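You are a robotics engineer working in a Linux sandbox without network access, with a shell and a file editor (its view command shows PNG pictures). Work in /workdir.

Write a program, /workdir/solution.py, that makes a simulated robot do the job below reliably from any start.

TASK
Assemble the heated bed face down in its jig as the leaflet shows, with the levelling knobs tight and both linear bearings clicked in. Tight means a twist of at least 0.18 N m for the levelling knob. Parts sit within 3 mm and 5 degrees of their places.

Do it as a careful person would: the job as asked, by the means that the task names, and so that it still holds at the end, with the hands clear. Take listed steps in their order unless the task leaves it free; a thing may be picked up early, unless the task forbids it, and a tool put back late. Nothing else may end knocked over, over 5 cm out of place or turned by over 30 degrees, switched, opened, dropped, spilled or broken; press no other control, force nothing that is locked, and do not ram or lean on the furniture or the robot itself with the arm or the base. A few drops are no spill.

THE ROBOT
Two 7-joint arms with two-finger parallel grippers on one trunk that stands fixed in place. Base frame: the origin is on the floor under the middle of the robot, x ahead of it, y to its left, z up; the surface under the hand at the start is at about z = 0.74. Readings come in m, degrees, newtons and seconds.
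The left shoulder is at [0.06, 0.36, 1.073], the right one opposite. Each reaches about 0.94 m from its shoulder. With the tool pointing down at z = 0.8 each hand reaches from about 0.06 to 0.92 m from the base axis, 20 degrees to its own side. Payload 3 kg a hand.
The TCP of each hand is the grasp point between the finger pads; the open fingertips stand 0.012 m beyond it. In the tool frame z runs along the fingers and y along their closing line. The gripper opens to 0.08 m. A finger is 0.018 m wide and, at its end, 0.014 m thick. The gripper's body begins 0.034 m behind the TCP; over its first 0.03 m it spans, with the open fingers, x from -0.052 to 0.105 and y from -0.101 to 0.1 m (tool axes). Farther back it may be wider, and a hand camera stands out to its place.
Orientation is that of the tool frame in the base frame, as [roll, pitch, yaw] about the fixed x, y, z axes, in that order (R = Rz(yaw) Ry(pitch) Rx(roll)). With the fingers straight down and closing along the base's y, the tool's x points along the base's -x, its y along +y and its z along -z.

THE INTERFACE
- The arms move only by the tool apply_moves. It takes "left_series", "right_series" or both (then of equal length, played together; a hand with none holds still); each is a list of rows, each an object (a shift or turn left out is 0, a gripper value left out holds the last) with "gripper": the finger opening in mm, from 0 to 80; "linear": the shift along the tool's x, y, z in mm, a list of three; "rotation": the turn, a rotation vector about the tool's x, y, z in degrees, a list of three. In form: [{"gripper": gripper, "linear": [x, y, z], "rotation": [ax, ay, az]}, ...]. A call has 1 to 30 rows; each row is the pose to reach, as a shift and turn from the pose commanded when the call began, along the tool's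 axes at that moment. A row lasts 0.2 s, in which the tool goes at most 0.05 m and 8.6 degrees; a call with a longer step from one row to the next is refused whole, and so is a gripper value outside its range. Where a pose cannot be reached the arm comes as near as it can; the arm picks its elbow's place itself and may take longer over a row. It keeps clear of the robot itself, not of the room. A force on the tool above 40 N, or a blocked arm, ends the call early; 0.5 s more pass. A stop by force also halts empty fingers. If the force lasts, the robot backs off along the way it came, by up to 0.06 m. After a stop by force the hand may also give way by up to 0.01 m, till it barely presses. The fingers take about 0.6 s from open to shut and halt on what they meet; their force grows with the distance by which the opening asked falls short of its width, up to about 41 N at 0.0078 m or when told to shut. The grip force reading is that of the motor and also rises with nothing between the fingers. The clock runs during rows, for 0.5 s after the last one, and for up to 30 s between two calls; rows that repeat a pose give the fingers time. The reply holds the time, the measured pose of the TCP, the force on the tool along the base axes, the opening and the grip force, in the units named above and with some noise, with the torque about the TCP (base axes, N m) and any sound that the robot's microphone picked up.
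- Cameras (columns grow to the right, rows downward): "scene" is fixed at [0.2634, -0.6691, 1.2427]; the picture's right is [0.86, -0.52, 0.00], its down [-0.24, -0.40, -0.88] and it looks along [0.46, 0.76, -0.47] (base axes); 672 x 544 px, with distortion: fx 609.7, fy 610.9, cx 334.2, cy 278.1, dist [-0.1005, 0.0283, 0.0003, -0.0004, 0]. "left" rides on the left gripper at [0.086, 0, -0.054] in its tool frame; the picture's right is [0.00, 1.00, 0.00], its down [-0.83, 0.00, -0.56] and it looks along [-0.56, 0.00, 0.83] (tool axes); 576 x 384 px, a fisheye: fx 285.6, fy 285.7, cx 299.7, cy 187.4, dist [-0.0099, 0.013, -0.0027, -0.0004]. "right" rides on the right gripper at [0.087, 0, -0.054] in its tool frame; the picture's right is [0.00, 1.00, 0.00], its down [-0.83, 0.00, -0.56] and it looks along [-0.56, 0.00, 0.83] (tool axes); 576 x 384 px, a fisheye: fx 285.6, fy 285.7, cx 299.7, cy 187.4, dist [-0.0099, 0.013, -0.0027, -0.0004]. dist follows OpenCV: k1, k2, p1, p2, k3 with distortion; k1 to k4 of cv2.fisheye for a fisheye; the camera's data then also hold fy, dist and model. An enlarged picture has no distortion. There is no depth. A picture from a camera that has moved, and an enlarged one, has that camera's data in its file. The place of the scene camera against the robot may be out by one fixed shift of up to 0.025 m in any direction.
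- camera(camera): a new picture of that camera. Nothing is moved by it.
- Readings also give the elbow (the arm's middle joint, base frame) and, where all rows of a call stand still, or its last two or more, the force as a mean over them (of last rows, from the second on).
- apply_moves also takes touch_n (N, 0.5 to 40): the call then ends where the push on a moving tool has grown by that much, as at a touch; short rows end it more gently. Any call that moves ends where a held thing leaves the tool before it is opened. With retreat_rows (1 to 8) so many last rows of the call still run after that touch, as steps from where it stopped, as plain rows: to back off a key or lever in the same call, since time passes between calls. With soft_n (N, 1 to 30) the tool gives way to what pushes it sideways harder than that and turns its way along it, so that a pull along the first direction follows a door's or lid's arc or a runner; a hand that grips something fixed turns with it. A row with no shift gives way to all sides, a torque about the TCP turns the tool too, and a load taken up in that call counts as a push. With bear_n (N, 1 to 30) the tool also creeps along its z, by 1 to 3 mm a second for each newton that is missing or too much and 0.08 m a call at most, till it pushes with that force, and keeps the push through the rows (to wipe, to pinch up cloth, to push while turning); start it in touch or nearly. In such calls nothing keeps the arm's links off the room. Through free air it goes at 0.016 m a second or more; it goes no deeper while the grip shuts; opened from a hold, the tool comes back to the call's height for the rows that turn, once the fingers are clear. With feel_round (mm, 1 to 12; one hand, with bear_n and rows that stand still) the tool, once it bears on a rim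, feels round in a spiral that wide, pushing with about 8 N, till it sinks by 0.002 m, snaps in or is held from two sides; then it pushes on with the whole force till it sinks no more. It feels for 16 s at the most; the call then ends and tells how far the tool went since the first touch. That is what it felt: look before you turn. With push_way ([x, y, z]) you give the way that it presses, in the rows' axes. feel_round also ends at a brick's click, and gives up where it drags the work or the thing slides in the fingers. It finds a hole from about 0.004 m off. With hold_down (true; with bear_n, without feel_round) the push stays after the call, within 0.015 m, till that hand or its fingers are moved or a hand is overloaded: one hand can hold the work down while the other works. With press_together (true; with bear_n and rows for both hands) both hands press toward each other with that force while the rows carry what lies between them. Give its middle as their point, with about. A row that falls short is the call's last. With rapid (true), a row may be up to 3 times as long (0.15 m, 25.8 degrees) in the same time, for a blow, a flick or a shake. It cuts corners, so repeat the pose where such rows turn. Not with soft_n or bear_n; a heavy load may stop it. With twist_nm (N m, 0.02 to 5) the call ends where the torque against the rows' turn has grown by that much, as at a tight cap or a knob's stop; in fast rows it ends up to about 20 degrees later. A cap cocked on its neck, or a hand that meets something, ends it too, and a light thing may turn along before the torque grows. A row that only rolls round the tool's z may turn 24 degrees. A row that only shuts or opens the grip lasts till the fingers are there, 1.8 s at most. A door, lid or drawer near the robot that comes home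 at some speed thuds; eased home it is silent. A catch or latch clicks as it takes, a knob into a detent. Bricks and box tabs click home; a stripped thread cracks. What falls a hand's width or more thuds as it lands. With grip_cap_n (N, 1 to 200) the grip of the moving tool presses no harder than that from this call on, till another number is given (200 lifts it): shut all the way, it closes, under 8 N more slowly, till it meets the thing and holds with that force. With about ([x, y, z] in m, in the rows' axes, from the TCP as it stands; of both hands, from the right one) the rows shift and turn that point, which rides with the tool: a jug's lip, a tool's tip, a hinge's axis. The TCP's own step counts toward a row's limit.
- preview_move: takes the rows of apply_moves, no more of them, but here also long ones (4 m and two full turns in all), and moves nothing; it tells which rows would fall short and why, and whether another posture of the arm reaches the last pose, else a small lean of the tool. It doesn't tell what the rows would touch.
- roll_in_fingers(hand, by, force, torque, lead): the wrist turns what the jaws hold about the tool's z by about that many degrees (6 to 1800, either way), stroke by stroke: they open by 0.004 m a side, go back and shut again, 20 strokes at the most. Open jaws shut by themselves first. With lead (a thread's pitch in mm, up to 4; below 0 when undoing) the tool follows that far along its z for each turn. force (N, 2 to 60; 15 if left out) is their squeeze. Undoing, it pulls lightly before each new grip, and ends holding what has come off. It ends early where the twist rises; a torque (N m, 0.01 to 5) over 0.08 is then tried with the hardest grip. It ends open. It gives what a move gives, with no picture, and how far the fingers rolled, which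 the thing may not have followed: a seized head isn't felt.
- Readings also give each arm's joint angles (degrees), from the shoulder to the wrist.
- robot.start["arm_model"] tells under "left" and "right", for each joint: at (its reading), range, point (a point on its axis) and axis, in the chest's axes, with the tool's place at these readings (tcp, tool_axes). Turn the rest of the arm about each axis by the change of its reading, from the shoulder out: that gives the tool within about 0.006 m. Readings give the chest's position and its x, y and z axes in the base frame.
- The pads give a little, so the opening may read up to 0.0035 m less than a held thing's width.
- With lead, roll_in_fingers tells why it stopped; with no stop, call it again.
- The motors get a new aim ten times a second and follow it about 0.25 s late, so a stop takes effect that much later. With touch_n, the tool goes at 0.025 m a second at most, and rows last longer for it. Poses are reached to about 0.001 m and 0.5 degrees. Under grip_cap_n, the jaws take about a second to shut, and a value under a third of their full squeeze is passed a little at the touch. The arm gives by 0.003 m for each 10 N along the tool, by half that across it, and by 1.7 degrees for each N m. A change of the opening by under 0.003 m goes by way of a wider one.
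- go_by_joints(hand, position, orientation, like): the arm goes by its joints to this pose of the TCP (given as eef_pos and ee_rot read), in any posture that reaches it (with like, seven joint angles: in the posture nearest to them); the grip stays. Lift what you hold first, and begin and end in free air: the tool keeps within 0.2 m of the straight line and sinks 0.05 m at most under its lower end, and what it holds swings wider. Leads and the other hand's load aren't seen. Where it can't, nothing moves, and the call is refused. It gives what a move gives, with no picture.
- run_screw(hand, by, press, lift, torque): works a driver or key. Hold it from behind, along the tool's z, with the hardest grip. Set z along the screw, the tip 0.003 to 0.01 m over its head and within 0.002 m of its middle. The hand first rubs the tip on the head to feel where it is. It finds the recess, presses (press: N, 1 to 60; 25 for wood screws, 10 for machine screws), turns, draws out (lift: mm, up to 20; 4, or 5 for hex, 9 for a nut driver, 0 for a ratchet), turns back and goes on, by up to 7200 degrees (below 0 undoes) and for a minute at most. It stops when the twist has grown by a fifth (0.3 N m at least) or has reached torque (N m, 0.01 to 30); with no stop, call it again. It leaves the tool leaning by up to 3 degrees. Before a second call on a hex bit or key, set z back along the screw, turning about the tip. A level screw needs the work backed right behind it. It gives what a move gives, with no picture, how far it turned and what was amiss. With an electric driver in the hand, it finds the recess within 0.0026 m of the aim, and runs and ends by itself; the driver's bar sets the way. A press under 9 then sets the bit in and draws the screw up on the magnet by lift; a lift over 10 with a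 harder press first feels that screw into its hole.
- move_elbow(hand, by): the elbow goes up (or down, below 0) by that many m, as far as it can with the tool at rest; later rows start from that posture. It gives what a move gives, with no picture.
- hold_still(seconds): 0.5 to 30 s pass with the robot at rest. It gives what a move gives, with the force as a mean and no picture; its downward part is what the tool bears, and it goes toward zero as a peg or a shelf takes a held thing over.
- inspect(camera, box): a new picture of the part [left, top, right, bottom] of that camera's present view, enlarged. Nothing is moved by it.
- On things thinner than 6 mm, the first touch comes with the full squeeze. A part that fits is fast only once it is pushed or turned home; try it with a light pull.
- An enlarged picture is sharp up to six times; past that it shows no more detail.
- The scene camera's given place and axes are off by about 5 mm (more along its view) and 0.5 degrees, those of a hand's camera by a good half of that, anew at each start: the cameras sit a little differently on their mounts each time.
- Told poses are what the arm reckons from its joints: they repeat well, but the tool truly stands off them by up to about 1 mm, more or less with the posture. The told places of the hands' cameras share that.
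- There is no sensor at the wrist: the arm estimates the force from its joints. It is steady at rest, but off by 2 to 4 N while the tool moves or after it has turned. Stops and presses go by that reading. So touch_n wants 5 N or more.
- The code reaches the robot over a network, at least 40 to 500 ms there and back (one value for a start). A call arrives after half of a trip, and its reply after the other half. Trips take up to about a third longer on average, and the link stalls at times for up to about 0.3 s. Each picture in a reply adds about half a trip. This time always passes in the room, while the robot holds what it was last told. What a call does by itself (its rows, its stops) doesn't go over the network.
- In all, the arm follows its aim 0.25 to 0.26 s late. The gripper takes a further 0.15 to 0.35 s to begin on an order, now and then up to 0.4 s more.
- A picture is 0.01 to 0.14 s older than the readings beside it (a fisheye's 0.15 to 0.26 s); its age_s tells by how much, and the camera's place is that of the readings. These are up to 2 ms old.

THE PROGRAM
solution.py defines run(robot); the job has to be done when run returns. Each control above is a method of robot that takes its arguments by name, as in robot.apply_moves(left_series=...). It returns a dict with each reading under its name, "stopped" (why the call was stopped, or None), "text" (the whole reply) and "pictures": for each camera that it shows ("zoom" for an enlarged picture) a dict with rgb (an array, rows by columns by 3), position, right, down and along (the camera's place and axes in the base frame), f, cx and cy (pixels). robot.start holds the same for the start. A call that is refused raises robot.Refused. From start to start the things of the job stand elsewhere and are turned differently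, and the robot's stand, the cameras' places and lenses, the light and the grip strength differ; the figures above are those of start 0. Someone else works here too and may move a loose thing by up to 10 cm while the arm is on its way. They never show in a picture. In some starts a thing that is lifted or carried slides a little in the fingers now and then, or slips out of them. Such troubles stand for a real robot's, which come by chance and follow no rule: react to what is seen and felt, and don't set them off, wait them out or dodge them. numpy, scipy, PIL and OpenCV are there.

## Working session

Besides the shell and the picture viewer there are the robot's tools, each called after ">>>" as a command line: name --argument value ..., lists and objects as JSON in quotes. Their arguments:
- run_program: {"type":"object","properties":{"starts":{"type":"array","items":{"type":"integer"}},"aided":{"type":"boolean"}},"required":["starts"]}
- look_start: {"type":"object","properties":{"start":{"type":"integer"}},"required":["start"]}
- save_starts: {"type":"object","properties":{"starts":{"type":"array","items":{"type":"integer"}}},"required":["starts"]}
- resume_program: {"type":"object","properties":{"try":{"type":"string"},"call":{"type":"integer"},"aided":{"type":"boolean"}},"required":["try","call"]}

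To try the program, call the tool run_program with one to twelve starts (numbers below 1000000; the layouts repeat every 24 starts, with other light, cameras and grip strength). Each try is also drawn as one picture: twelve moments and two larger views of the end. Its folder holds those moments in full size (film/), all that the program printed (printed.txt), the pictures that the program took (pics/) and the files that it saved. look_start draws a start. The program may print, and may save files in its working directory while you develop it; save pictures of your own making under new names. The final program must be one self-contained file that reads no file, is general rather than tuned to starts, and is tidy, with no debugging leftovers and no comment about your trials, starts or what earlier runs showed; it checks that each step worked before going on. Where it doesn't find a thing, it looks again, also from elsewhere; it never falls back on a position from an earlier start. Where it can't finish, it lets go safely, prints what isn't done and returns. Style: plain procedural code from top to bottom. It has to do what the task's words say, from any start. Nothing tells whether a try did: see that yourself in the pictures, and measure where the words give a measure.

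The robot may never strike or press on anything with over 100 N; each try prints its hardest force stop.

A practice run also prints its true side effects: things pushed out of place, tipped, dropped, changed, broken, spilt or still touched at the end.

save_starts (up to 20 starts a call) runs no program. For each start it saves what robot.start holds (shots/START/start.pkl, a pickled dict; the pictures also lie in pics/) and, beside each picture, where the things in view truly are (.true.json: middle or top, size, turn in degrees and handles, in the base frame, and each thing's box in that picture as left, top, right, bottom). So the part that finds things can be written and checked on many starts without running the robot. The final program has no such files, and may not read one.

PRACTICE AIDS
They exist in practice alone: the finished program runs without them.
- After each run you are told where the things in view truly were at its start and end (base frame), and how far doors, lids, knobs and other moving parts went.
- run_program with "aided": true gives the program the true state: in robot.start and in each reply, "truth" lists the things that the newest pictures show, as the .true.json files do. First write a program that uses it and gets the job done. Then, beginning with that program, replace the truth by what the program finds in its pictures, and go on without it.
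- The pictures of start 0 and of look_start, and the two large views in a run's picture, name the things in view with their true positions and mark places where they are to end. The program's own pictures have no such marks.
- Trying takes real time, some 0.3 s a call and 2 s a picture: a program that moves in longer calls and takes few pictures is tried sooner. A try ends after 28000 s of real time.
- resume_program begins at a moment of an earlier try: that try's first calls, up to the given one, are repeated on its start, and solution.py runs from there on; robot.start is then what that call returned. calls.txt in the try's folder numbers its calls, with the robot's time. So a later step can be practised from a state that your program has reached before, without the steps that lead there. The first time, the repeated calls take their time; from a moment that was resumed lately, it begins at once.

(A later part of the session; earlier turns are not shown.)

```bash
cd /workdir && cat dev/far.py && cat dev/hook.py && cat build.sh
```

```text
# only fetch the farthest part and set it down
_bs = best_spot
def best_spot(part, fitter, misses):
    c = [(s[0], s) for q, s in spot_parts(part) if q > .13 and sum(norm(s - m) < 20 for m in misses) < 3]
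    say('  cands', [(round(q, 2), s) for q, s in spot_parts(part)])
    return max(c, key=itemgetter(0))[1] if c else _bs(part, fitter, misses)
_pg = plan_grip
def plan_grip(hand, fitter, part, pose, failed):
    return None if _FORCE and not getattr(_D, 'drags', 0) and part is not GUIDE else _pg(hand, fitter, part, pose, failed)
_drag = drag
def _tr(part): return [(t['centre'], t['yaw'], t['tilt']) for t in job.readings.get('truth', []) if part.name.split()[-1] in t['name'] and t['centre'][0] > .75]
def drag(hand, part, pose):
    say('  BEFORE', _tr(part)); _drag(hand, part, pose); say('  AFTER', _tr(part))
    _D.drags = getattr(_D, 'drags', 0) + 1
    if _D.drags > 3: raise Unfinished('dev')
_sd = set_down
def set_down(*a):
    _sd(*a); raise Unfinished('dev done')
def align_camera(hand): pass
def fit_part(part, place):
    far = max(((s[0] * (q > .3), i) for i, p in enumerate(_P) for q, s in spot_parts(p)))[1]
    _D.s0 = job.surveys
    take('left', _P[far]); raise Unfinished('dev done')
_FORCE = True
_P = [GUIDE, SHORT_SPACER, SPACER, KNOB, BEARING]


# ======== development hook ========
import pickle as _pickle, traceback as _tb, os as _os, sys as _sys
np.set_printoptions(precision=1, suppress=True, linewidth=220)
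_D = SimpleNamespace(n=0, k=0, pic=0, out=None, log=[], truth=None)
_MAXBAD = 6
def six(T): return np.r_[T[:3, 3], turn_of(T)].round(2)
def say(*a):
    print(*a, file=_D.out, flush=True)
def _who(n=3):
    return '<'.join([f.name for f in _tb.extract_stack()[::-1] if f.name[0] not in '<_' and f.name not in ('play', 'run', 'send', 'fit', 'run_path')][:n])
class _Proxy:
    def __init__(s, r): s.r = r; s.start = r.start; s.Refused = r.Refused
    def __getattr__(s, name):
        def _f(**kw):
            _D.n += 1
            r = getattr(s.r, name)(**kw)
            _D.pic += bool(r.get('pictures'))
            _D.log.append((name, kw, {k: v for k, v in r.items() if k not in ('pictures',)}, _D.pic, list(r.get('pictures', {}))))
            h = kw.get('hand') or ('left' if 'left_series' in kw else 'right' if 'right_series' in kw else None)
            if h and 'clock' in r:
                ex = ' | '.join(l.split('; the commanded')[0].replace('the force on the tool changed by as much as was asked', 'touch') for l in r['text'].split('\n') if not l.startswith(('stops so far', 'left_', 'right_', 'chest', 'clock', 'left joints', 'right joints')))
                q = r[h+'_joint angles']
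                say(f"#{_D.n} {r['clock']:.0f} {h[0]} {_who()} {np.array(r[h+'_eef_pos'])*1000} F={np.round(r[h+'_force']).astype(int)} Tz={r[h+'_ft_torque'][2]} g={r[h+'_finger_gap']*1000:.1f}/{r[h+'_finger_force']:.0f} q={q[2]:.0f},{q[6]:.0f} {'!! '+ex if ex else ''}")
            return r
        return _f
_fit = fit
def fit(sights, solid, guess, axes, doubt, reach):
    T, q = _fit(sights, solid, guess, axes, doubt, reach)
    _D.k += 1
    if not ('measure_fitted' in _who(3) and doubt[0] > 1.5 and q < .6): say(f"  fit{_D.k} pic{_D.pic} {_who(2)} at={T[:3,3]} d={six(inv(axes) @ T @ inv(guess) @ axes)} q={q:.2f}")
    ims = []
    if 'measure_fitted' in _who(3) and doubt[0] > 1.5 and q < .6: return T, q
    for v, _ in sights:
        im = (255 * (np.asarray(v.lens['rgb']) / 255) ** .75).astype(np.uint8)
        for p in outline(v, solid, T)[1]:
            cv2.circle(im, tuple(np.int32(p * 16).tolist()), 14, (0, 255, 0), -1, cv2.LINE_AA, 4)
        ims.append(cv2.resize(im, (576, 576)) if len(sights) > 1 else im)
    cv2.imwrite(f'fit{_D.k:03d}_{_who(1)}.jpg', (np.vstack([np.hstack(ims[:2]), np.hstack(ims[2:])]) if len(ims) == 4 else np.hstack(ims))[..., ::-1], [1, 80])
    return T, q
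def _short(a):
    if isinstance(a, np.ndarray): return f'{a[:3,3]}y{heading(a[:3,0]):.0f}t{tilt(a):.0f}' if a.shape == (4, 4) else str(a) if a.size < 7 else '..'
    if isinstance(a, SimpleNamespace): return getattr(a, 'name', None) or ('..' if hasattr(a, 'light') or hasattr(a, 'faces') else ' '.join(f'{k}={_short(v)}' for k, v in vars(a).items() if k not in ('hand', 'lying', 'width')))
    if isinstance(a, (tuple, list)): return '(' + ', '.join(_short(x) for x in a[:6]) + ')'
    return f'{a:.2f}' if isinstance(a, (float, np.floating)) else str(a)
def _wrap(name):
    g = globals()[name]
    def _f(*a, **k):
        if name == 'fit_part':
            say(f'== call {_D.n} {_short(a)}'); _D.bad = 0; _D.s0 = job.surveys
            _pickle.dump({k: v for k, v in vars(job).items() if k != 'robot'}, open(f'state{_D.n}.pkl', 'wb'))
        if name == 'best_spot' and job.surveys - _D.s0 > _MAXBAD: raise Unfinished('dev stop surveys')
        r = g(*a, **k)
        say(f'  > {name}{_short(a)} -> {_short(r)}')
        if name == 'measure_fitted' and (r is None or not within(a[1], inv(a[2]) @ r, 2.8, 4.5)):
            _D.bad = getattr(_D, 'bad', 0) + 1
            if _D.bad >= _MAXBAD: raise Unfinished('dev stop')
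        return r
    globals()[name] = _f
for _n in 'fit_part plan_seat best_spot click_in match match_askew face_up plan_grip plan_hook plan_pinch drag confirm_bearing plan_set_down pick set_down insert sink tighten spot_stray bring mend measure_fitted'.split():
    if _n in globals(): _wrap(_n)
_run = run
def run(robot):
    _D.out = open('trace.txt', 'w')
    proxy = _Proxy(robot)
    if robot.start.get('clock', 1) > 0:
        path = open('/workdir/tmp/resume.txt').read().strip()
        state = _pickle.load(open('/workdir/runs/' + path, 'rb'))
        proxy.start = {**state['readings'], 'pictures': state['lens']}
        done, inner = list(state['fitted']), globals()['fit_part']
        def _load():
            vars(job).update(state); job.fitted = []
            job.readings.update(robot.start)
        def _skip(part, place):
            if len(job.fitted) < len(done): job.fitted.append((part, done[len(job.fitted)][1]))
            else: inner(part, place)
        globals().update(find_bed=_load, fit_part=_skip, align_camera=lambda h: None)
        _D.n = int(path.split('state')[1].split('.')[0])
    try:
        _run(proxy)
    finally:
        _pickle.dump(dict(start={k: v for k, v in robot.start.items()}, log=_D.log, truth=_D.truth, **{k: getattr(job, k) for k in ('wood', 'mount') if hasattr(job, k)}), open('calls.pkl', 'wb'))
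#!/bin/bash
# usage: build.sh [extra files...]  -> solution.py = src/*.py + extras
cd /workdir; cat src/*.py "$@" > solution.py; python3 -c "import solution"
```

```bash
cd /workdir && cat src/a_geometry.py src/b_motion.py
```

```text
"""Assemble the heated bed in its jig, in the leaflet's order.

The hand cameras first chart the table from above. Each part is then picked out in that chart, located by fitting
the outline of a simple solid to a close picture, taken, measured again in the fingers, lowered into its place and
checked. A part that the fitting hand cannot take as it lies is first set down upright on a free spot.

Lengths are in mm and angles in degrees. A pose is a 4 x 4 matrix, in the base frame unless said otherwise.
"""
from contextlib import suppress
from itertools import product, takewhile
from operator import itemgetter
from types import SimpleNamespace

import cv2
import numpy as np
from numpy.linalg import inv, norm
from scipy.ndimage import gaussian_filter1d, maximum_filter, median_filter, minimum_filter1d
from scipy.spatial.transform import Rotation


# ---------------------------------------------------------------- poses and solids

def frame(at=(0, 0, 0), yaw=0.0, turn=(0, 0, 0)):
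    """The pose at a point, turned by yaw about z and then by a rotation vector."""
    pose = np.eye(4)
    pose[:3, :3] = cv2.Rodrigues(np.radians(np.array(turn, float)))[0] @ cv2.Rodrigues(np.radians([0.0, 0.0, yaw]))[0]
    pose[:3, 3] = at
    return pose


def apply(pose, points):
    return np.asarray(points, float) @ pose[:3, :3].T + pose[:3, 3]


def raised(pose, height):
    return frame((0, 0, height)) @ pose


def turn_of(pose):
    return Rotation.from_matrix(pose[:3, :3]).as_rotvec(degrees=True)


def heading(vector):
    return np.degrees(np.arctan2(vector[1], vector[0]))


def swing(start, end):
    """The shortest rotation vector that takes one direction to another."""
    axis = np.cross(start, end)
    return axis / (norm(axis) + 1e-12) * np.degrees(np.arctan2(norm(axis), np.dot(start, end)))


def tilt(pose):
    return np.degrees(np.arccos(np.clip(pose[2, 2], -1, 1)))


def gripping(point, yaw, lean=0.0, roll=0.0):
    """The tool pose with the pads' ends at a point. A lean above 0 lowers the camera; a roll lowers one finger."""
    return frame(point, yaw) @ frame(turn=(roll, 0, 0)) @ frame(turn=(0, 180 - lean, 0)) @ frame((0, 0, -7))


def lattice(xs, ys, zs):
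    return np.stack(np.meshgrid(xs, ys, zs, indexing='ij'), -1).reshape(-1, 3).astype(float)


def circle(radius, x=0.0, y=0.0, count=48):
    angle = np.arange(count) * 2 * np.pi / count
    return np.c_[x + radius * np.cos(angle), y + radius * np.sin(angle)]


def rectangle(x0, x1, y0, y1, radius=0.0):
    """An anticlockwise loop from the corner (x1, y1) on; a rounded corner has seven points."""
    x0, x1, y0, y1 = x0 + radius, x1 - radius, y0 + radius, y1 - radius
    arc = np.linspace(0, np.pi / 2, 7 if radius else 1)
    return np.array([(x + radius * np.cos(angle), y + radius * np.sin(angle))
                     for k, (x, y) in enumerate([(x1, y1), (x0, y1), (x0, y0), (x1, y0)])
                     for angle in arc + k * np.pi / 2])


def prism(outer, z0, z1, holes=(), turn=(0, 0, 0), spacing=1.0):
    """A solid: its faces, and samples of its edges (point, direction, normals of the two faces that meet there)."""
    loops = [outer] + [hole[::-1] for hole in holes]
    ends = [[np.c_[loop, np.full(len(loop), z)] for loop in loops] for z in (z0, z1)]
    up = np.array([0.0, 0.0, 1.0])
    faces, edges = list(ends), []
    for low, high in zip(*ends):
        out = np.cross(low - np.roll(low, 1, 0), up)
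        out /= norm(out, axis=1, keepdims=True)
        for i in range(len(low)):
            faces.append([[low[i - 1], low[i], high[i], high[i - 1]]])
            for a, b, other in ((low[i - 1], low[i], -up), (high[i - 1], high[i], up),
                                (low[i - 1], high[i - 1], out[i - 1])):
                count = max(1, round(norm(b - a) / spacing))
                edges += [(a + (b - a) * (k + 0.5) / count, (b - a) / norm(b - a), out[i], other)
                          for k in range(count)]
    pose = frame(turn=turn)
    return SimpleNamespace(faces=[[apply(pose, loop) for loop in face] for face in faces], edges=apply(pose, edges))


def union(*solids):
    return SimpleNamespace(faces=[face for solid in solids for face in solid.faces],
                           edges=np.concatenate([solid.edges for solid in solids]))


def lowest(solid, pose):
    return apply(pose, solid.edges[:, 0])[:, 2].min()


def guide_solid():
    """Origin under the screw hole; the pin hole and the cable channel lie toward -x."""
    plate = rectangle(-36.8, 9.1, -8, 8, 3.2)
    return union(prism(plate, 0, 2.5, [circle(4.5, x, 0, 24) for x in (0, -18)]),
                 prism(plate, 2.5, 3, [circle(2.9, x, 0, 24) for x in (0, -18)]),
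                 prism(rectangle(-36.8, -23.2, -7.9, 18.7), 3, 7.8),
                 prism(rectangle(-36.8, -33.6, -7.9, 18.7), 7.8, 13.9),
                 prism(rectangle(-26.4, -23.2, -7.9, 18.7), 7.8, 13.9))


def carriage_solid():
    """The plate alone. Origin under its middle, x along the bearings."""
    bar = rectangle(60, 80, -80, 80, 9)
    half = np.r_[[[60, -50]], bar[14:], bar[:14], [[60, 50]]]
    plate = np.r_[half, -half]
    return union(prism(plate, 0, 2.5, [circle(4.5, x, y, 16) for x, y in SCREWS], spacing=2),
                 prism(plate, 2.5, 3, [circle(3, x, y, 16) for x, y in SCREWS], spacing=2))


def clips_solid():
    """The black bearing clips and the black block on the carriage."""
    boxes = [(13, 23, 26.2, 28.6, 14.5), (13, 23, 45.4, 47.8, 14.5), (13, 23, 28.6, 45.4, 5.6),
             (23, 26, 26.2, 47.8, 9)]
    return union(prism(rectangle(-14.8, 14.8, -6.9, 6.9), 3, 18.6),
                 *[prism(rectangle(*sorted((u * x0, u * x1)), *sorted((v * y0, v * y1))), 3, top)
                   for (x0, x1, y0, y1, top), u, v in product(boxes, (-1, 1), (-1, 1))])


def knob_solid():
    lobed = circle(19.25 + 0.77 * np.cos(np.arange(96) * np.pi / 4), count=96)
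    return union(prism(circle(7, count=24), 0, 3.4), prism(lobed, 3.4, 13))


def pads_solid(gap):
    """What a hand's camera sees of the two black finger pads, in the tool frame."""
    side = np.r_[rectangle(-8.7, 8.7, -9, 12, 5)[:14], [[-8.7, -5.4], [8.7, -5.4]]]
    front = np.r_[side[:7], [[8.6, -5.4], [8.7, -5.4]]]
    return union(*[prism(loop, start, start + thick, turn=(90, 0, 0))
                   for loop, thick in ((side, 7.5), (front, 9.5)) for start in (gap / 2, -gap / 2 - thick)])


def hand_solid(gap):
    """The fingers and the lower edge of the gripper's body, slightly oversize, in the tool frame."""
    finger = np.array([(-12.5, 0), (6, 0), (6, 6), (26, 14), (26, 9), (36, 9), (36, 30), (26, 28), (-12.5, 15)])
    finger = finger + (0, gap / 2 - 0.4)
    return union(prism(finger, -9.5, 9.5, turn=(0, 90, 0), spacing=99),
                 prism(finger[::-1] * (1, -1), -9.5, 9.5, turn=(0, 90, 0), spacing=99),
                 *[prism(rectangle(-20, 0, y, y + 40), -45, -32, spacing=99) for y in range(-100, 100, 40)])


def hand_points(gap):
    """The points of the fingertips, the gripper's body and the camera that would touch something first."""
    across = np.linspace(-101, 101, 21)
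    return np.r_[lattice([-9, -3, 3, 9], np.outer((-1, 1), gap / 2 + np.array([-2, 2, 6, 10, 14])).ravel(), [12]),
                 lattice([-25, 25], across, [-34]), lattice([-53, 35], across, [-46]),
                 lattice([70, 87, 103], range(-20, 21, 10), [-52])]


# ---------------------------------------------------------------- the robot, the bed and the parts

TABLE = 740.0
CRUISE = TABLE + 72                             # a height of the TCP at which a held part clears the assembly
SIDE = {'left': 1, 'right': -1}
OTHER = {'left': 'right', 'right': 'left'}
SHOULDER = {'left': np.array([60.0, 360.0, 1073.0]), 'right': np.array([60.0, -360.0, 1073.0])}
DOWN = frame(turn=(0, 180, 0))                  # fingers down, camera toward the robot
MOUNT = frame((86, 0, -54), 90, (0, -34.2, 0))  # a hand's camera in its tool frame, before calibration
UP = np.array([0.0, 0.0, 1.0])

# The bed's frame lies on the table under its middle, with x toward the leaflet. The first screw has the pin beside it.
SCREWS = [(70, -70), (70, 70), (-70, 70), (-70, -70)]
SCREW_TOP = 37.0
PITCH, THREAD = 0.8, 4.9    # the screws' pitch, and the height over its seat at which a knob meets the thread
TIGHT = 0.18                # N m
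BED = prism(rectangle(-90, 90, -90, 90), 2.9, 3, spacing=2)
BED.edges = BED.edges[abs(BED.edges[:, 0, :2]).min(1) < 54]     # the jig hides the corners

# A colour is (red - green, blue - green) over the brightness, in a picture balanced so that the table is neutral.
GREY, TEAL = (-0.1, 0.29), (-0.55, 0.35)


def kind(name, solid, colour, middle, radius, grips, spins, rests, lean=0.0, tube=False):
    """A kind of part.

    grips lists (point, yaw, width) in the part's frame; it is fitted with the first one, at the given lean.
    spins tells how often it repeats in a turn about z, rests lists the turns in which it can lie besides upright.
    A tube is the same either way up, and the pads' grooves centre it.
    """
    twins = [frame(middle, 360 * k / spins, (flip, 0, 0)) @ frame(-np.array(middle))
             for flip in ((0, 180) if tube else (0,)) for k in range(spins)]
    return SimpleNamespace(name=name, solid=solid, colour=colour, middle=np.array(middle, float), radius=radius,
                           grips=grips, hold=gripping(*grips[0][:2], lean), twins=twins, rests=[(0, 0, 0)] + rests,
                           tube=tube)


GUIDE = kind('cable guide', guide_solid(), (1.1, 0.05), (-17, 3, 6), 28,
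             [((-30, 14.2, 9.8), 90, 13.5), ((-30, 14.2, 9.8), -90, 13.5), ((-30, 5.4, 8), 0, 27),
              ((-30, 5.4, 8), 180, 27)], 1, [(90, 0, 0), (-90, 0, 0), (180, 0, 0), (0, -90, 0)], lean=6)
SHORT_SPACER = kind('short spacer', prism(circle(8), 0.3, 14.7), (-0.33, 1.0), (0, 0, 7.5), 11,
                    [((0, 0, 8), 0, 16)], 24, [(90, 0, 0)], tube=True)
SPACER = kind('spacer', prism(circle(8), 0.3, 17.7), (0.7, -0.52), (0, 0, 9), 12,
              [((0, 0, 11), 0, 16)], 24, [(90, 0, 0)], tube=True)
CARRIAGE = kind('carriage', carriage_solid(), GREY, (0, 0, 3), 110, [((0, 0, 10), 0, 14)], 2, [])
KNOB = kind('knob', knob_solid(), (0.07, -0.72), (0, 0, 8), 21, [((0, 0, 7), 0, 39.5)], 12, [(180, 0, 0), (90, 0, 0)])
BEARING = kind('bearing', prism(circle(7.5), -22.3, 22.3, turn=(0, 90, 0)), (-0.08, 0.22), (0, 0, 0), 24,
               [((0, 0, -1.3), 0, 14.5), ((0, 0, 0), 90, 44.5)], 2, [])
CLIPS = clips_solid()
SEAL = prism(circle(6.3), -22.5, -22.4, turn=(0, 90, 0))    # a bearing's black end, toward the camera when held

job = SimpleNamespace()     # the robot, its latest readings and what has been seen; filled by run()


class Unfinished(Exception):
    """The job cannot go on; the message tells why."""


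# ---------------------------------------------------------------- moving

def send(control, **arguments):
    """Call one of the robot's controls and keep the readings and the sounds of its reply."""
    reply = getattr(job.robot, control)(**arguments)
    job.readings.update(reply)
    job.heard += str(reply.get('heard', ''))
    return reply


def tool(hand):
    pose = frame(np.array(job.readings[hand + '_eef_pos']) * 1000)
    pose[:3, :3] = Rotation.from_euler('xyz', job.readings[hand + '_ee_rot'], degrees=True).as_matrix()
    return pose


def gap(hand):
    return job.readings[hand + '_finger_gap'] * 1000


def holding(hand):
    return gap(hand) > 2 and job.readings[hand + '_finger_force'] > 8


def lean_and_twist(hand, pose):
    """A tool pose's lean from the vertical (a rotation vector) and about the angle that it asks of the last joint."""
    lean = swing(-UP, pose[:3, 2])
    yaw = heading(-(frame(turn=-lean) @ pose)[:3, 0])
    return lean, (SIDE[hand] * (yaw - heading(pose[:3, 3] - SHOULDER[hand])) + 230) % 360 - 230


def strain(hand, pose):
    """How far the last joint is from the middle of its range, in right angles."""
    return abs(lean_and_twist(hand, pose)[1] + 50) / 90


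def stretch(hand, pose):
    """The distance from the shoulder to the wrist's centre that a tool pose needs; 719 mm with a straight arm."""
    shoulder = apply(inv(pose), SHOULDER[hand])
    return np.hypot(norm(shoulder[:2]) - 88, shoulder[2] + 207)


def reachable(hand, pose):
    out = (pose[:3, 3] - SHOULDER[hand])[:2]
    pointing_out = np.degrees(np.arcsin(pose[:2, 2] @ out / norm(out)))     # the sixth joint limits this
    return (240 < stretch(hand, pose) < 717 and -190 < lean_and_twist(hand, pose)[1] < 80
            and pointing_out < (norm(out) - 310) / 6)


def leeway(pose, points):
    """How far some points of the tool frame keep from the leaflets, which lean back from their feet."""
    x, y, z = apply(pose, points).T
    return (np.interp(y, GRID[0, :, 1], job.backdrop) + 0.55 * (z - TABLE) - x).min()


def path(hand, start, goal, step):
    """Tool poses along a straight line, gentle at both ends, turning the way that the last joint allows."""
    (lean0, twist0), (lean1, twist1) = lean_and_twist(hand, start), lean_and_twist(hand, goal)
    yaw0 = heading(start[:3, 3] - SHOULDER[hand]) + SIDE[hand] * twist0
    yaw1 = heading(goal[:3, 3] - SHOULDER[hand]) + SIDE[hand] * twist1
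    shift = goal[:3, 3] - start[:3, 3]
    count = int(max(norm(shift) / step, np.hypot(yaw1 - yaw0, norm(lean1 - lean0)) / 7) + 0.9)
    shares = np.append(np.arange(0.5, count) / count, 1) if count else []
    return [frame(start[:3, 3] + s * shift, yaw0 + s * (yaw1 - yaw0), lean0 + s * (lean1 - lean0)) @ DOWN
            for s in shares]


def play(hand, steps, **options):
    """Go through tool poses and finger openings. Tells whether nothing stopped the hand.

    The rows of a call count from the pose that was last commanded, so that is kept as the hand's aim.
    """
    for first in range(0, len(steps), 30):
        start, rows = job.aim[hand], []
        for step in steps[first:first + 30]:
            if np.ndim(step):
                job.aim[hand] = step
            local = inv(start) @ job.aim[hand]
            rows.append(dict(linear=local[:3, 3].round(4).tolist(), rotation=turn_of(local).round(4).tolist()))
            if not np.ndim(step):
                rows[-1]['gripper'] = float(np.clip(step, 0, 80))
        reply = send('apply_moves', **{hand + '_series': rows}, **options)
        astray = inv(job.aim[hand]) @ tool(hand)
        if reply['stopped'] or 'out of reach' in reply['text'] or norm(astray[:3, 3]) > 15 or norm(turn_of(astray)) > 4:
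            job.aim[hand] = tool(hand)
            return False
    return True


def fly(hand, *goals, step=40.0):
    """Go through free air from pose to pose. There the tool follows its aim, so the reading corrects the aim."""
    poses = [pose for start, goal in zip((tool(hand),) + goals, goals) for pose in path(hand, start, goal, step)]
    poses.append(goals[-1])
    if not all(play(hand, poses[first:first + 24]) for first in range(0, len(poses), 24)):
        return False
    off = inv(goals[-1]) @ tool(hand)
    share = 1.0 if norm(off[:3, 3]) > 1.5 or norm(turn_of(off)) > 1 else 0.35
    job.aim[hand] = goals[-1] @ frame(share * off[:3, 3], turn=share * turn_of(off))
    return True


def creep(hand, goal, touch=10, step=3.5):
    """Go slowly to a tool pose. Tells whether the hand got there without touching anything."""
    return play(hand, path(hand, tool(hand), goal, step) + [goal], touch_n=touch)


def cruising(pose):
    return raised(pose, max(0, CRUISE - pose[2, 3]))


def cross(hand, goal, load=None):
    """Go to a tool pose above all that lies on the table, drawing back from the leaflets where they are in the way."""
    points = hand_points(80) if load is None else np.r_[hand_points(80), load]
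    start, end = cruising(tool(hand)), cruising(goal)
    for back in (0, 50, 100, 160):
        way = [start, frame((-back, 0, 0)) @ start, frame((-back, 0, 0)) @ end, end]
        poses = [pose for a, b in zip(way, way[1:]) for pose in path(hand, a, b, 20)]
        if all(leeway(pose, points) > 8 and stretch(hand, pose) < 718 for pose in poses):
            break
    return fly(hand, *way, goal)


def wound(hand):
    """Whether the upper arm has turned so far about itself that it costs reach."""
    return abs(job.readings[hand + '_joint angles'][2]) > 70


def park(hand):
    place = frame((500, 540 * SIDE[hand], 980)) @ DOWN
    if norm((tool(hand) - place)[:3, 3]) > 20 and cross(hand, place) and wound(hand):
        with suppress(job.robot.Refused):
            send('go_by_joints', hand=hand, position=job.readings[hand + '_eef_pos'],
                 orientation=job.readings[hand + '_ee_rot'], like=[0, 10, 0, 130, 0, 50, 0])
            job.aim[hand] = tool(hand)


def travel(hand, goal, load=None):
    """Get the other hand out of the way and go to a tool pose, with a load given as points in the tool frame."""
    park(OTHER[hand])
    if load is None and wound(hand):
        park(hand)
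    return cross(hand, goal, load)


def let_go(hand, opening=0):
    """Take the push off, open a little or to a given opening, rise and open fully."""
    play(hand, [tool(hand), max(opening, gap(hand) + 4.5)])
    fly(hand, raised(job.aim[hand], 55), step=14)
    play(hand, [80])
```

```bash
cd /workdir && cat src/c_vision.py src/d_chart.py
```

```text
# ---------------------------------------------------------------- pictures and outlines

def make_view(hand, picture):
    """A picture with its camera's pose and lens, its colours against the table's, and a mask of the hand in it."""
    balanced = cv2.GaussianBlur(np.float32(picture['rgb']), (0, 0), 0.7) / job.wood[hand]
    light = balanced.mean(2) + 0.05
    view = SimpleNamespace(eye=tool(hand) @ job.mount[hand], lens=picture, light=light,
                           colour=(balanced[..., ::2] - balanced[..., 1:2]) / light[..., None])
    view.hidden = cv2.dilate(silhouette(view, hand_solid(gap(hand)), tool(hand)), np.ones((7, 7), np.uint8))
    return view


def look(hand):
    return make_view(hand, send('camera', camera=hand)['pictures'][hand])


def look_at(hand, point, radius):
    """An enlarged view of what lies within a radius of a point."""
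    camera = SimpleNamespace(eye=tool(hand) @ job.mount[hand], lens=job.lens[hand])
    size = np.array(camera.lens['rgb'].shape[1::-1])
    centre = np.clip(project(camera, point), 10, size - 10)
    half = np.clip(camera.lens['f'] * radius / norm(point - camera.eye[:3, 3]), 45, 190)
    box = np.r_[np.maximum(centre - half, 0), np.minimum(centre + half, size)]
    return make_view(hand, send('inspect', camera=hand, box=[int(edge) for edge in box])['pictures']['zoom'])


def project(view, points):
    local, lens = apply(inv(view.eye), points), view.lens
    if lens.get('model') == 'fisheye':
        off = norm(local[..., :2], axis=-1, keepdims=True) + 1e-9
        angle = np.arctan2(off, local[..., 2:])
        flat = local[..., :2] / off * angle * np.polyval([*lens['dist'][::-1], 1], np.minimum(angle, 1.3) ** 2)
    else:
        flat = local[..., :2] / np.maximum(local[..., 2:], 1.0)
    return flat * lens['f'] + (lens['cx'], lens['cy'])


def sample(image, pixels, outside=None):
    """The image's values at an array of pixels; beyond its border the given value, or else the border's own."""
    grid = np.float32(pixels).reshape(len(pixels), -1, 2)
    border = dict(borderMode=cv2.BORDER_REPLICATE) if outside is None else dict(borderValue=outside)
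    return cv2.remap(image, grid, None, cv2.INTER_LINEAR, **border).reshape(pixels.shape[:-1] + image.shape[2:])


def likeness(view, colour):
    """About 1 where the view has that colour, 0 on the table and on other colours."""
    scaled = np.float32(colour) / np.dot(colour, colour)
    along, across = view.colour @ scaled, view.colour @ (scaled[::-1] * (1, -1))
    return np.float32(np.clip(np.minimum(along, 3 - along) - 2 * np.maximum(abs(across) - 0.2, 0), 0, 1))


def dimness(view):
    """About 1 on the bed and 0 on the carriage, which is as grey as the bed but brighter."""
    return np.float32(np.clip((0.85 - view.light) / 0.25, 0, 1))


def darkness(view):
    return np.float32(np.clip(-np.log(view.light + 0.1) / 1.5, 0, 1))


def silhouette(view, solid, pose):
    mask = np.zeros(view.light.shape, np.uint8)
    loops = [loop for face in solid.faces for loop in face]
    pixels = np.clip(project(view, apply(pose, np.concatenate(loops))), -1500, 2000)
    loops = iter(np.split(np.int32(np.round(pixels * 16)), np.cumsum([len(loop) for loop in loops])))
    for face in solid.faces:
        cv2.fillPoly(mask, [next(loops) for _ in face], 1, shift=4)
    return mask


def hide(view, things):
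    """Mask some (part, pose) pairs in a view."""
    for part, pose in things:
        view.hidden |= cv2.dilate(silhouette(view, part.solid, pose), np.ones((11, 11), np.uint8))


def floor_at(spots):
    """The height of the table, the bed or the fitted carriage, whichever is on top at one or more spots."""
    x, y, _ = np.moveaxis(abs(apply(inv(job.bed), spots)), -1, 0)
    carriage = any(part is CARRIAGE for part, _ in job.fitted) & (np.maximum(x, y) < 80) & ((x < 50) | (y > 60))
    return TABLE + 3 * (np.maximum(x, y) < 90) + 21 * carriage


def under_carriage(view, points):
    """Which points the fitted carriage hides in a view."""
    sight, depth = view.eye[:3, 3] - points, TABLE + 23 - points[:, 2]
    return (depth > 3) & (floor_at(points + sight * (depth / sight[:, 2])[:, None]) > TABLE + 3)


def outline(view, solid, pose):
    """The visible samples of a solid's outline: their points on the solid, their pixels and outward normals."""
    point, along, first, second = solid.edges.transpose(1, 0, 2)
    sight = point - apply(inv(pose), view.eye[:3, 3])
    rim = (sight * first).sum(1) * (sight * second).sum(1) < 0
    point, along, out = point[rim], along[rim], (first + second)[rim]
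    pixel = project(view, apply(pose, point))
    normal = (project(view, apply(pose, point + 0.1 * along)) - pixel)[:, ::-1] * (1, -1)
    normal *= np.sign((normal * (project(view, apply(pose, point + 0.1 * out)) - pixel)).sum(1, keepdims=True))
    normal /= norm(normal, axis=1, keepdims=True) + 1e-12
    seen = (sample(silhouette(view, solid, pose), pixel + 2 * normal, 1) == 0) & (sample(view.hidden, pixel, 1) == 0)
    seen &= ~under_carriage(view, apply(pose, point))
    return point[seen], pixel[seen], normal[seen]


def find_steps(image, pixel, normal, span):
    """How far along each normal, within a span, the image drops most steeply, and by how much it drops."""
    stride = max(0.8, span / 6) / 3
    offset = np.arange(-span - 9 * stride, span + 9.1 * stride, stride)
    profile = sample(image, pixel[:, None] + offset[:, None] * normal[:, None])
    drop, offset = -7.5 * gaussian_filter1d(profile, 3, axis=1, order=1)[:, 9:-9], offset[9:-9]
    peak = (drop[:, 1:-1] >= drop[:, :-2]) & (drop[:, 1:-1] > drop[:, 2:])
    rating = np.where(peak, drop[:, 1:-1], 0) * np.exp(-0.7 * (offset[1:-1] / span) ** 2)
    best = rating.argmax(1) + 1
    before, top, after = (drop[np.arange(len(pixel)), best + k] for k in (-1, 0, 1))
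    fine = np.clip(0.5 * (before - after) / np.minimum(before - 2 * top + after, -1e-9), -0.5, 0.5)
    return offset[best] + fine * stride, np.where(rating.max(1) > 0, top, 0)


def fit(sights, solid, guess, axes, doubt, reach):
    """Shift and turn a solid till its outline lies on the edges of what is bright in some (view, image) pairs.

    doubt tells how far the guess may be off along and about the given axes, reach how far in pixels.
    Gives the pose and the share of the outline that found its edge.
    """
    change, doubt = np.zeros(6), np.array(doubt, float) + 1e-6

    def posed(by):
        return axes @ frame(by[:3], turn=by[3:]) @ inv(axes) @ guess

    for span in [s for s in (90, 60, 40, 24, 16, 10, 6, 4, 4) if s <= reach]:
        found = []
        for view, image in sights:
            point, pixel, normal = outline(view, solid, posed(change))
            if len(point):
                moved = np.array([project(view, apply(posed(change + 0.01 * unit), point)) for unit in np.eye(6)])
                found.append((((moved - pixel) * normal).sum(2).T * 100, *find_steps(image, pixel, normal, span)))
        if not found:
            return guess, 0.0
        slope, miss, drop = (np.concatenate(column) for column in zip(*found))
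        trust, step = np.clip((drop - 0.05) / 0.2, 0, 1), np.zeros(6)
        for scale in span * np.array([1, 0.6, 0.4, 0.3, 0.25, 0.25]):
            weighted = slope.T * trust / (1 + ((miss - slope @ step) / scale) ** 2) ** 2 * 400 / len(miss) / span ** 2
            step = np.linalg.solve(weighted @ slope + np.diag(doubt ** -2), weighted @ miss - change / doubt ** 2)
        change += step
    return posed(change), np.mean((abs(miss - slope @ step) < 2.5) & (trust > 0.1))


def calibrate(hand):
    """Correct the place of a hand's camera by where it sees the open finger pads."""
    pose = tool(hand)
    views = [look_at(hand, apply(pose, (0, side * (gap(hand) / 2 + 4), 3)), 22) for side in (-1, 1)]
    for view in views:
        view.hidden[:] = 0
    sights = [(view, -np.log(np.maximum(view.light, 0.3))) for view in views]
    seen, share = fit(sights, pads_solid(gap(hand)), pose, pose, (4, 4, 4, 0.4, 0, 0.4), 90)
    if share > 0.45:
        job.mount[hand] = inv(seen) @ pose @ job.mount[hand]


# ---------------------------------------------------------------- the chart of the table

CELL = 2.0
GRID = lattice(np.arange(260, 1060, CELL), np.arange(-660, 760, CELL), [TABLE + 5]).reshape(400, -1, 3)
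WORKPLACE = (400, 510)      # how far from the bed's middle its parts are sought, along x and y
LOOKOUTS = [(400, 150), (690, 150), (690, 430), (400, 450)]     # for the left hand; mirrored for the right


def cells(points):
    """Where points lie in the chart, as pixels."""
    return (np.asarray(points)[..., 1::-1] - GRID[0, 0, 1::-1]) / CELL


def clutter(view):
    """0 on the bare table, 1 on anything else."""
    return np.float32(np.clip(np.maximum(norm(view.colour, axis=-1) / 0.08 - 1.2, 3.5 - 10 * view.light), 0, 1))


def blank_chart():
    """The table from above: its colours, how aslant each spot was seen, and votes on whether it is bare."""
    shape = GRID.shape[:2]
    return SimpleNamespace(colour=np.zeros(shape + (2,), np.float32), light=np.zeros(shape, np.float32),
                           slant=np.full(shape, 2.0), bare=np.zeros(shape))


def paint_chart(view, *held):
    """Enter a view in the chart, leaving out the small fitted parts and a held (part, pose)."""
    hide(view, [(part, pose) for part, pose in job.fitted if part is not CARRIAGE] + list(held))
    pixels, sight, chart = project(view, GRID), GRID - view.eye[:3, 3], job.chart
    seen = (sample(view.hidden, pixels, 1) == 0) & (sight @ view.eye[:3, 2] > 0.55 * norm(sight, axis=2))
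    slant = norm(sight[..., :2], axis=2) / -sight[..., 2]
    fresh = seen & (slant < np.maximum(chart.slant, 0.9))
    chart.colour[fresh] = sample(view.colour, pixels)[fresh]
    chart.light[fresh] = sample(view.light, pixels)[fresh]
    chart.slant[fresh] = slant[fresh]
    chart.bare += (seen & (slant < 2)) * (0.6 - cv2.medianBlur(sample(clutter(view), pixels), 5))


def wipe_chart(view, part, pose):
    """Take a part off the chart, as a view has entered it."""
    mask = sample(silhouette(view, part.solid, pose), project(view, GRID), 0)
    mask = cv2.dilate(mask, cv2.getStructuringElement(cv2.MORPH_ELLIPSE, (5, 5))) > 0
    job.chart.colour[mask], job.chart.light[mask], job.chart.slant[mask] = 0, 1, 2


def survey():
    """Chart the whole table, each time from other places, and calibrate a camera that still needs it."""
    job.chart, job.surveys = blank_chart(), job.surveys + 1
    shift = frame([(-30, -40, -40), (0, 0, 0), (30, 50, -20)][job.surveys % 3])
    for hand in ('right', 'left'):
        for x, y in LOOKOUTS[::-SIDE[hand]]:
            travel(hand, shift @ frame((x, y * SIDE[hand], 1000)) @ DOWN)
            if job.mount[hand] is MOUNT:
                calibrate(hand)
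            paint_chart(look(hand))


def hover(hand, spot, height, twist=0):
    """Bring a hand as nearly over a spot as it gets."""
    out = (spot - SHOULDER[hand]) * (1, 1, 0)
    for distance in np.arange(max(norm(out), 330), 320, -15):
        x, y, _ = SHOULDER[hand] + distance * out / norm(out)
        pose = frame((x, y, TABLE + height), heading(out) + twist * SIDE[hand]) @ DOWN
        if stretch(hand, pose) < 700 and leeway(pose, hand_points(80)) > 15:
            break
    travel(hand, pose)


def glance(hand, spot, height):
    """Look at a spot from above and enter that view in the chart."""
    hover(hand, spot, height)
    view = look(hand)
    paint_chart(view)
    return view


def stand_out(image, mask, margin, weight=2):
    """For each place of a mask's centre, by how much the image is brighter under the mask than in a margin round it."""
    ring = cv2.dilate(mask, cv2.getStructuringElement(cv2.MORPH_ELLIPSE, (2 * margin + 1,) * 2)) - mask
    kernel = mask / max(mask.sum(), 1) - weight * ring / max(ring.sum(), 1)
    return cv2.filter2D(image, -1, np.float32(kernel), borderType=cv2.BORDER_REPLICATE)


def footprint(solid, pose, radius):
    """A solid that lies round the origin, as the chart would show it."""
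    half = int(radius / CELL) + 8
    above = SimpleNamespace(eye=frame((0, 0, 1e4), 90, (0, 180, 0)), light=np.zeros((2 * half + 1,) * 2),
                            lens=dict(f=1e4 / CELL, cx=half, cy=half))
    return silhouette(above, solid, pose)


def spot_bed():
    """The bed's rough pose, by the four corners of its jig, or None."""
    corner = np.array([(106, 106), (62, 106), (62, 91), (91, 91), (91, 62), (106, 62)])
    jig = union(*[prism(corner, 0, 6, turn=(0, 0, yaw), spacing=99) for yaw in (0, 90, 180, 270)])
    yaws, teal = range(-12, 13, 2), likeness(job.chart, TEAL)
    scores = np.array([stand_out(teal, footprint(jig, frame(yaw=yaw), 130), 3) for yaw in yaws])
    k, row, column = np.unravel_index(scores.argmax(), scores.shape)
    return frame((*GRID[row, column, :2], TABLE), yaws[k]) if scores.max() > 0.15 else None


def spot_backdrop():
    """For each column of the chart, the x beyond the bed where the bare table ends for good: the foot of a leaflet."""
    patches = cv2.connectedComponents(np.uint8((job.chart.bare > 0) | (GRID[..., 0] < job.bed[0, 3] + 110)))[1]
    bare = np.uint8(patches == patches[0, 0])
    bare[-1] = 0
    ahead = cv2.dilate(bare, np.ones((65, 1), np.uint8), anchor=(0, 0))
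    return minimum_filter1d(median_filter(GRID[ahead.argmin(0), 0, 0], 61), 7)


def spot_parts(part):
    """The likely places of loose parts of a kind, as (score, point)."""
    image, off_bed = likeness(job.chart, part.colour), abs(apply(inv(job.bed), GRID))[..., :2]
    if part is SPACER:      # the tape in the middle of the bed has its colour
        image[off_bed.max(2) < 13] *= 0.3
    elif part is CARRIAGE:
        image *= 1 - dimness(job.chart) * (off_bed.max(2) < 93)
    elif part is BEARING:   # its sides mirror the table, which leaves a narrow grey streak
        image[off_bed.max(2) < 93] = 0
        image = np.sqrt(cv2.morphologyEx(image, cv2.MORPH_TOPHAT, np.ones((11, 11), np.uint8)))
    turns = [frame(yaw=yaw) @ frame(-part.middle) for yaw in range(0, 360 // len(part.twins), 10)]
    score = np.max([stand_out(image, footprint(part.solid, turn, part.radius), 6) for turn in turns], axis=0)
    score *= (GRID[..., 0] < np.minimum(job.backdrop, 1020) - 4) & (off_bed < WORKPLACE).all(2)
    peaks = np.argwhere((score == maximum_filter(score, part.radius)) & (score > 0.12))
    return [(score[row, column], GRID[row, column]) for row, column in peaks]
```

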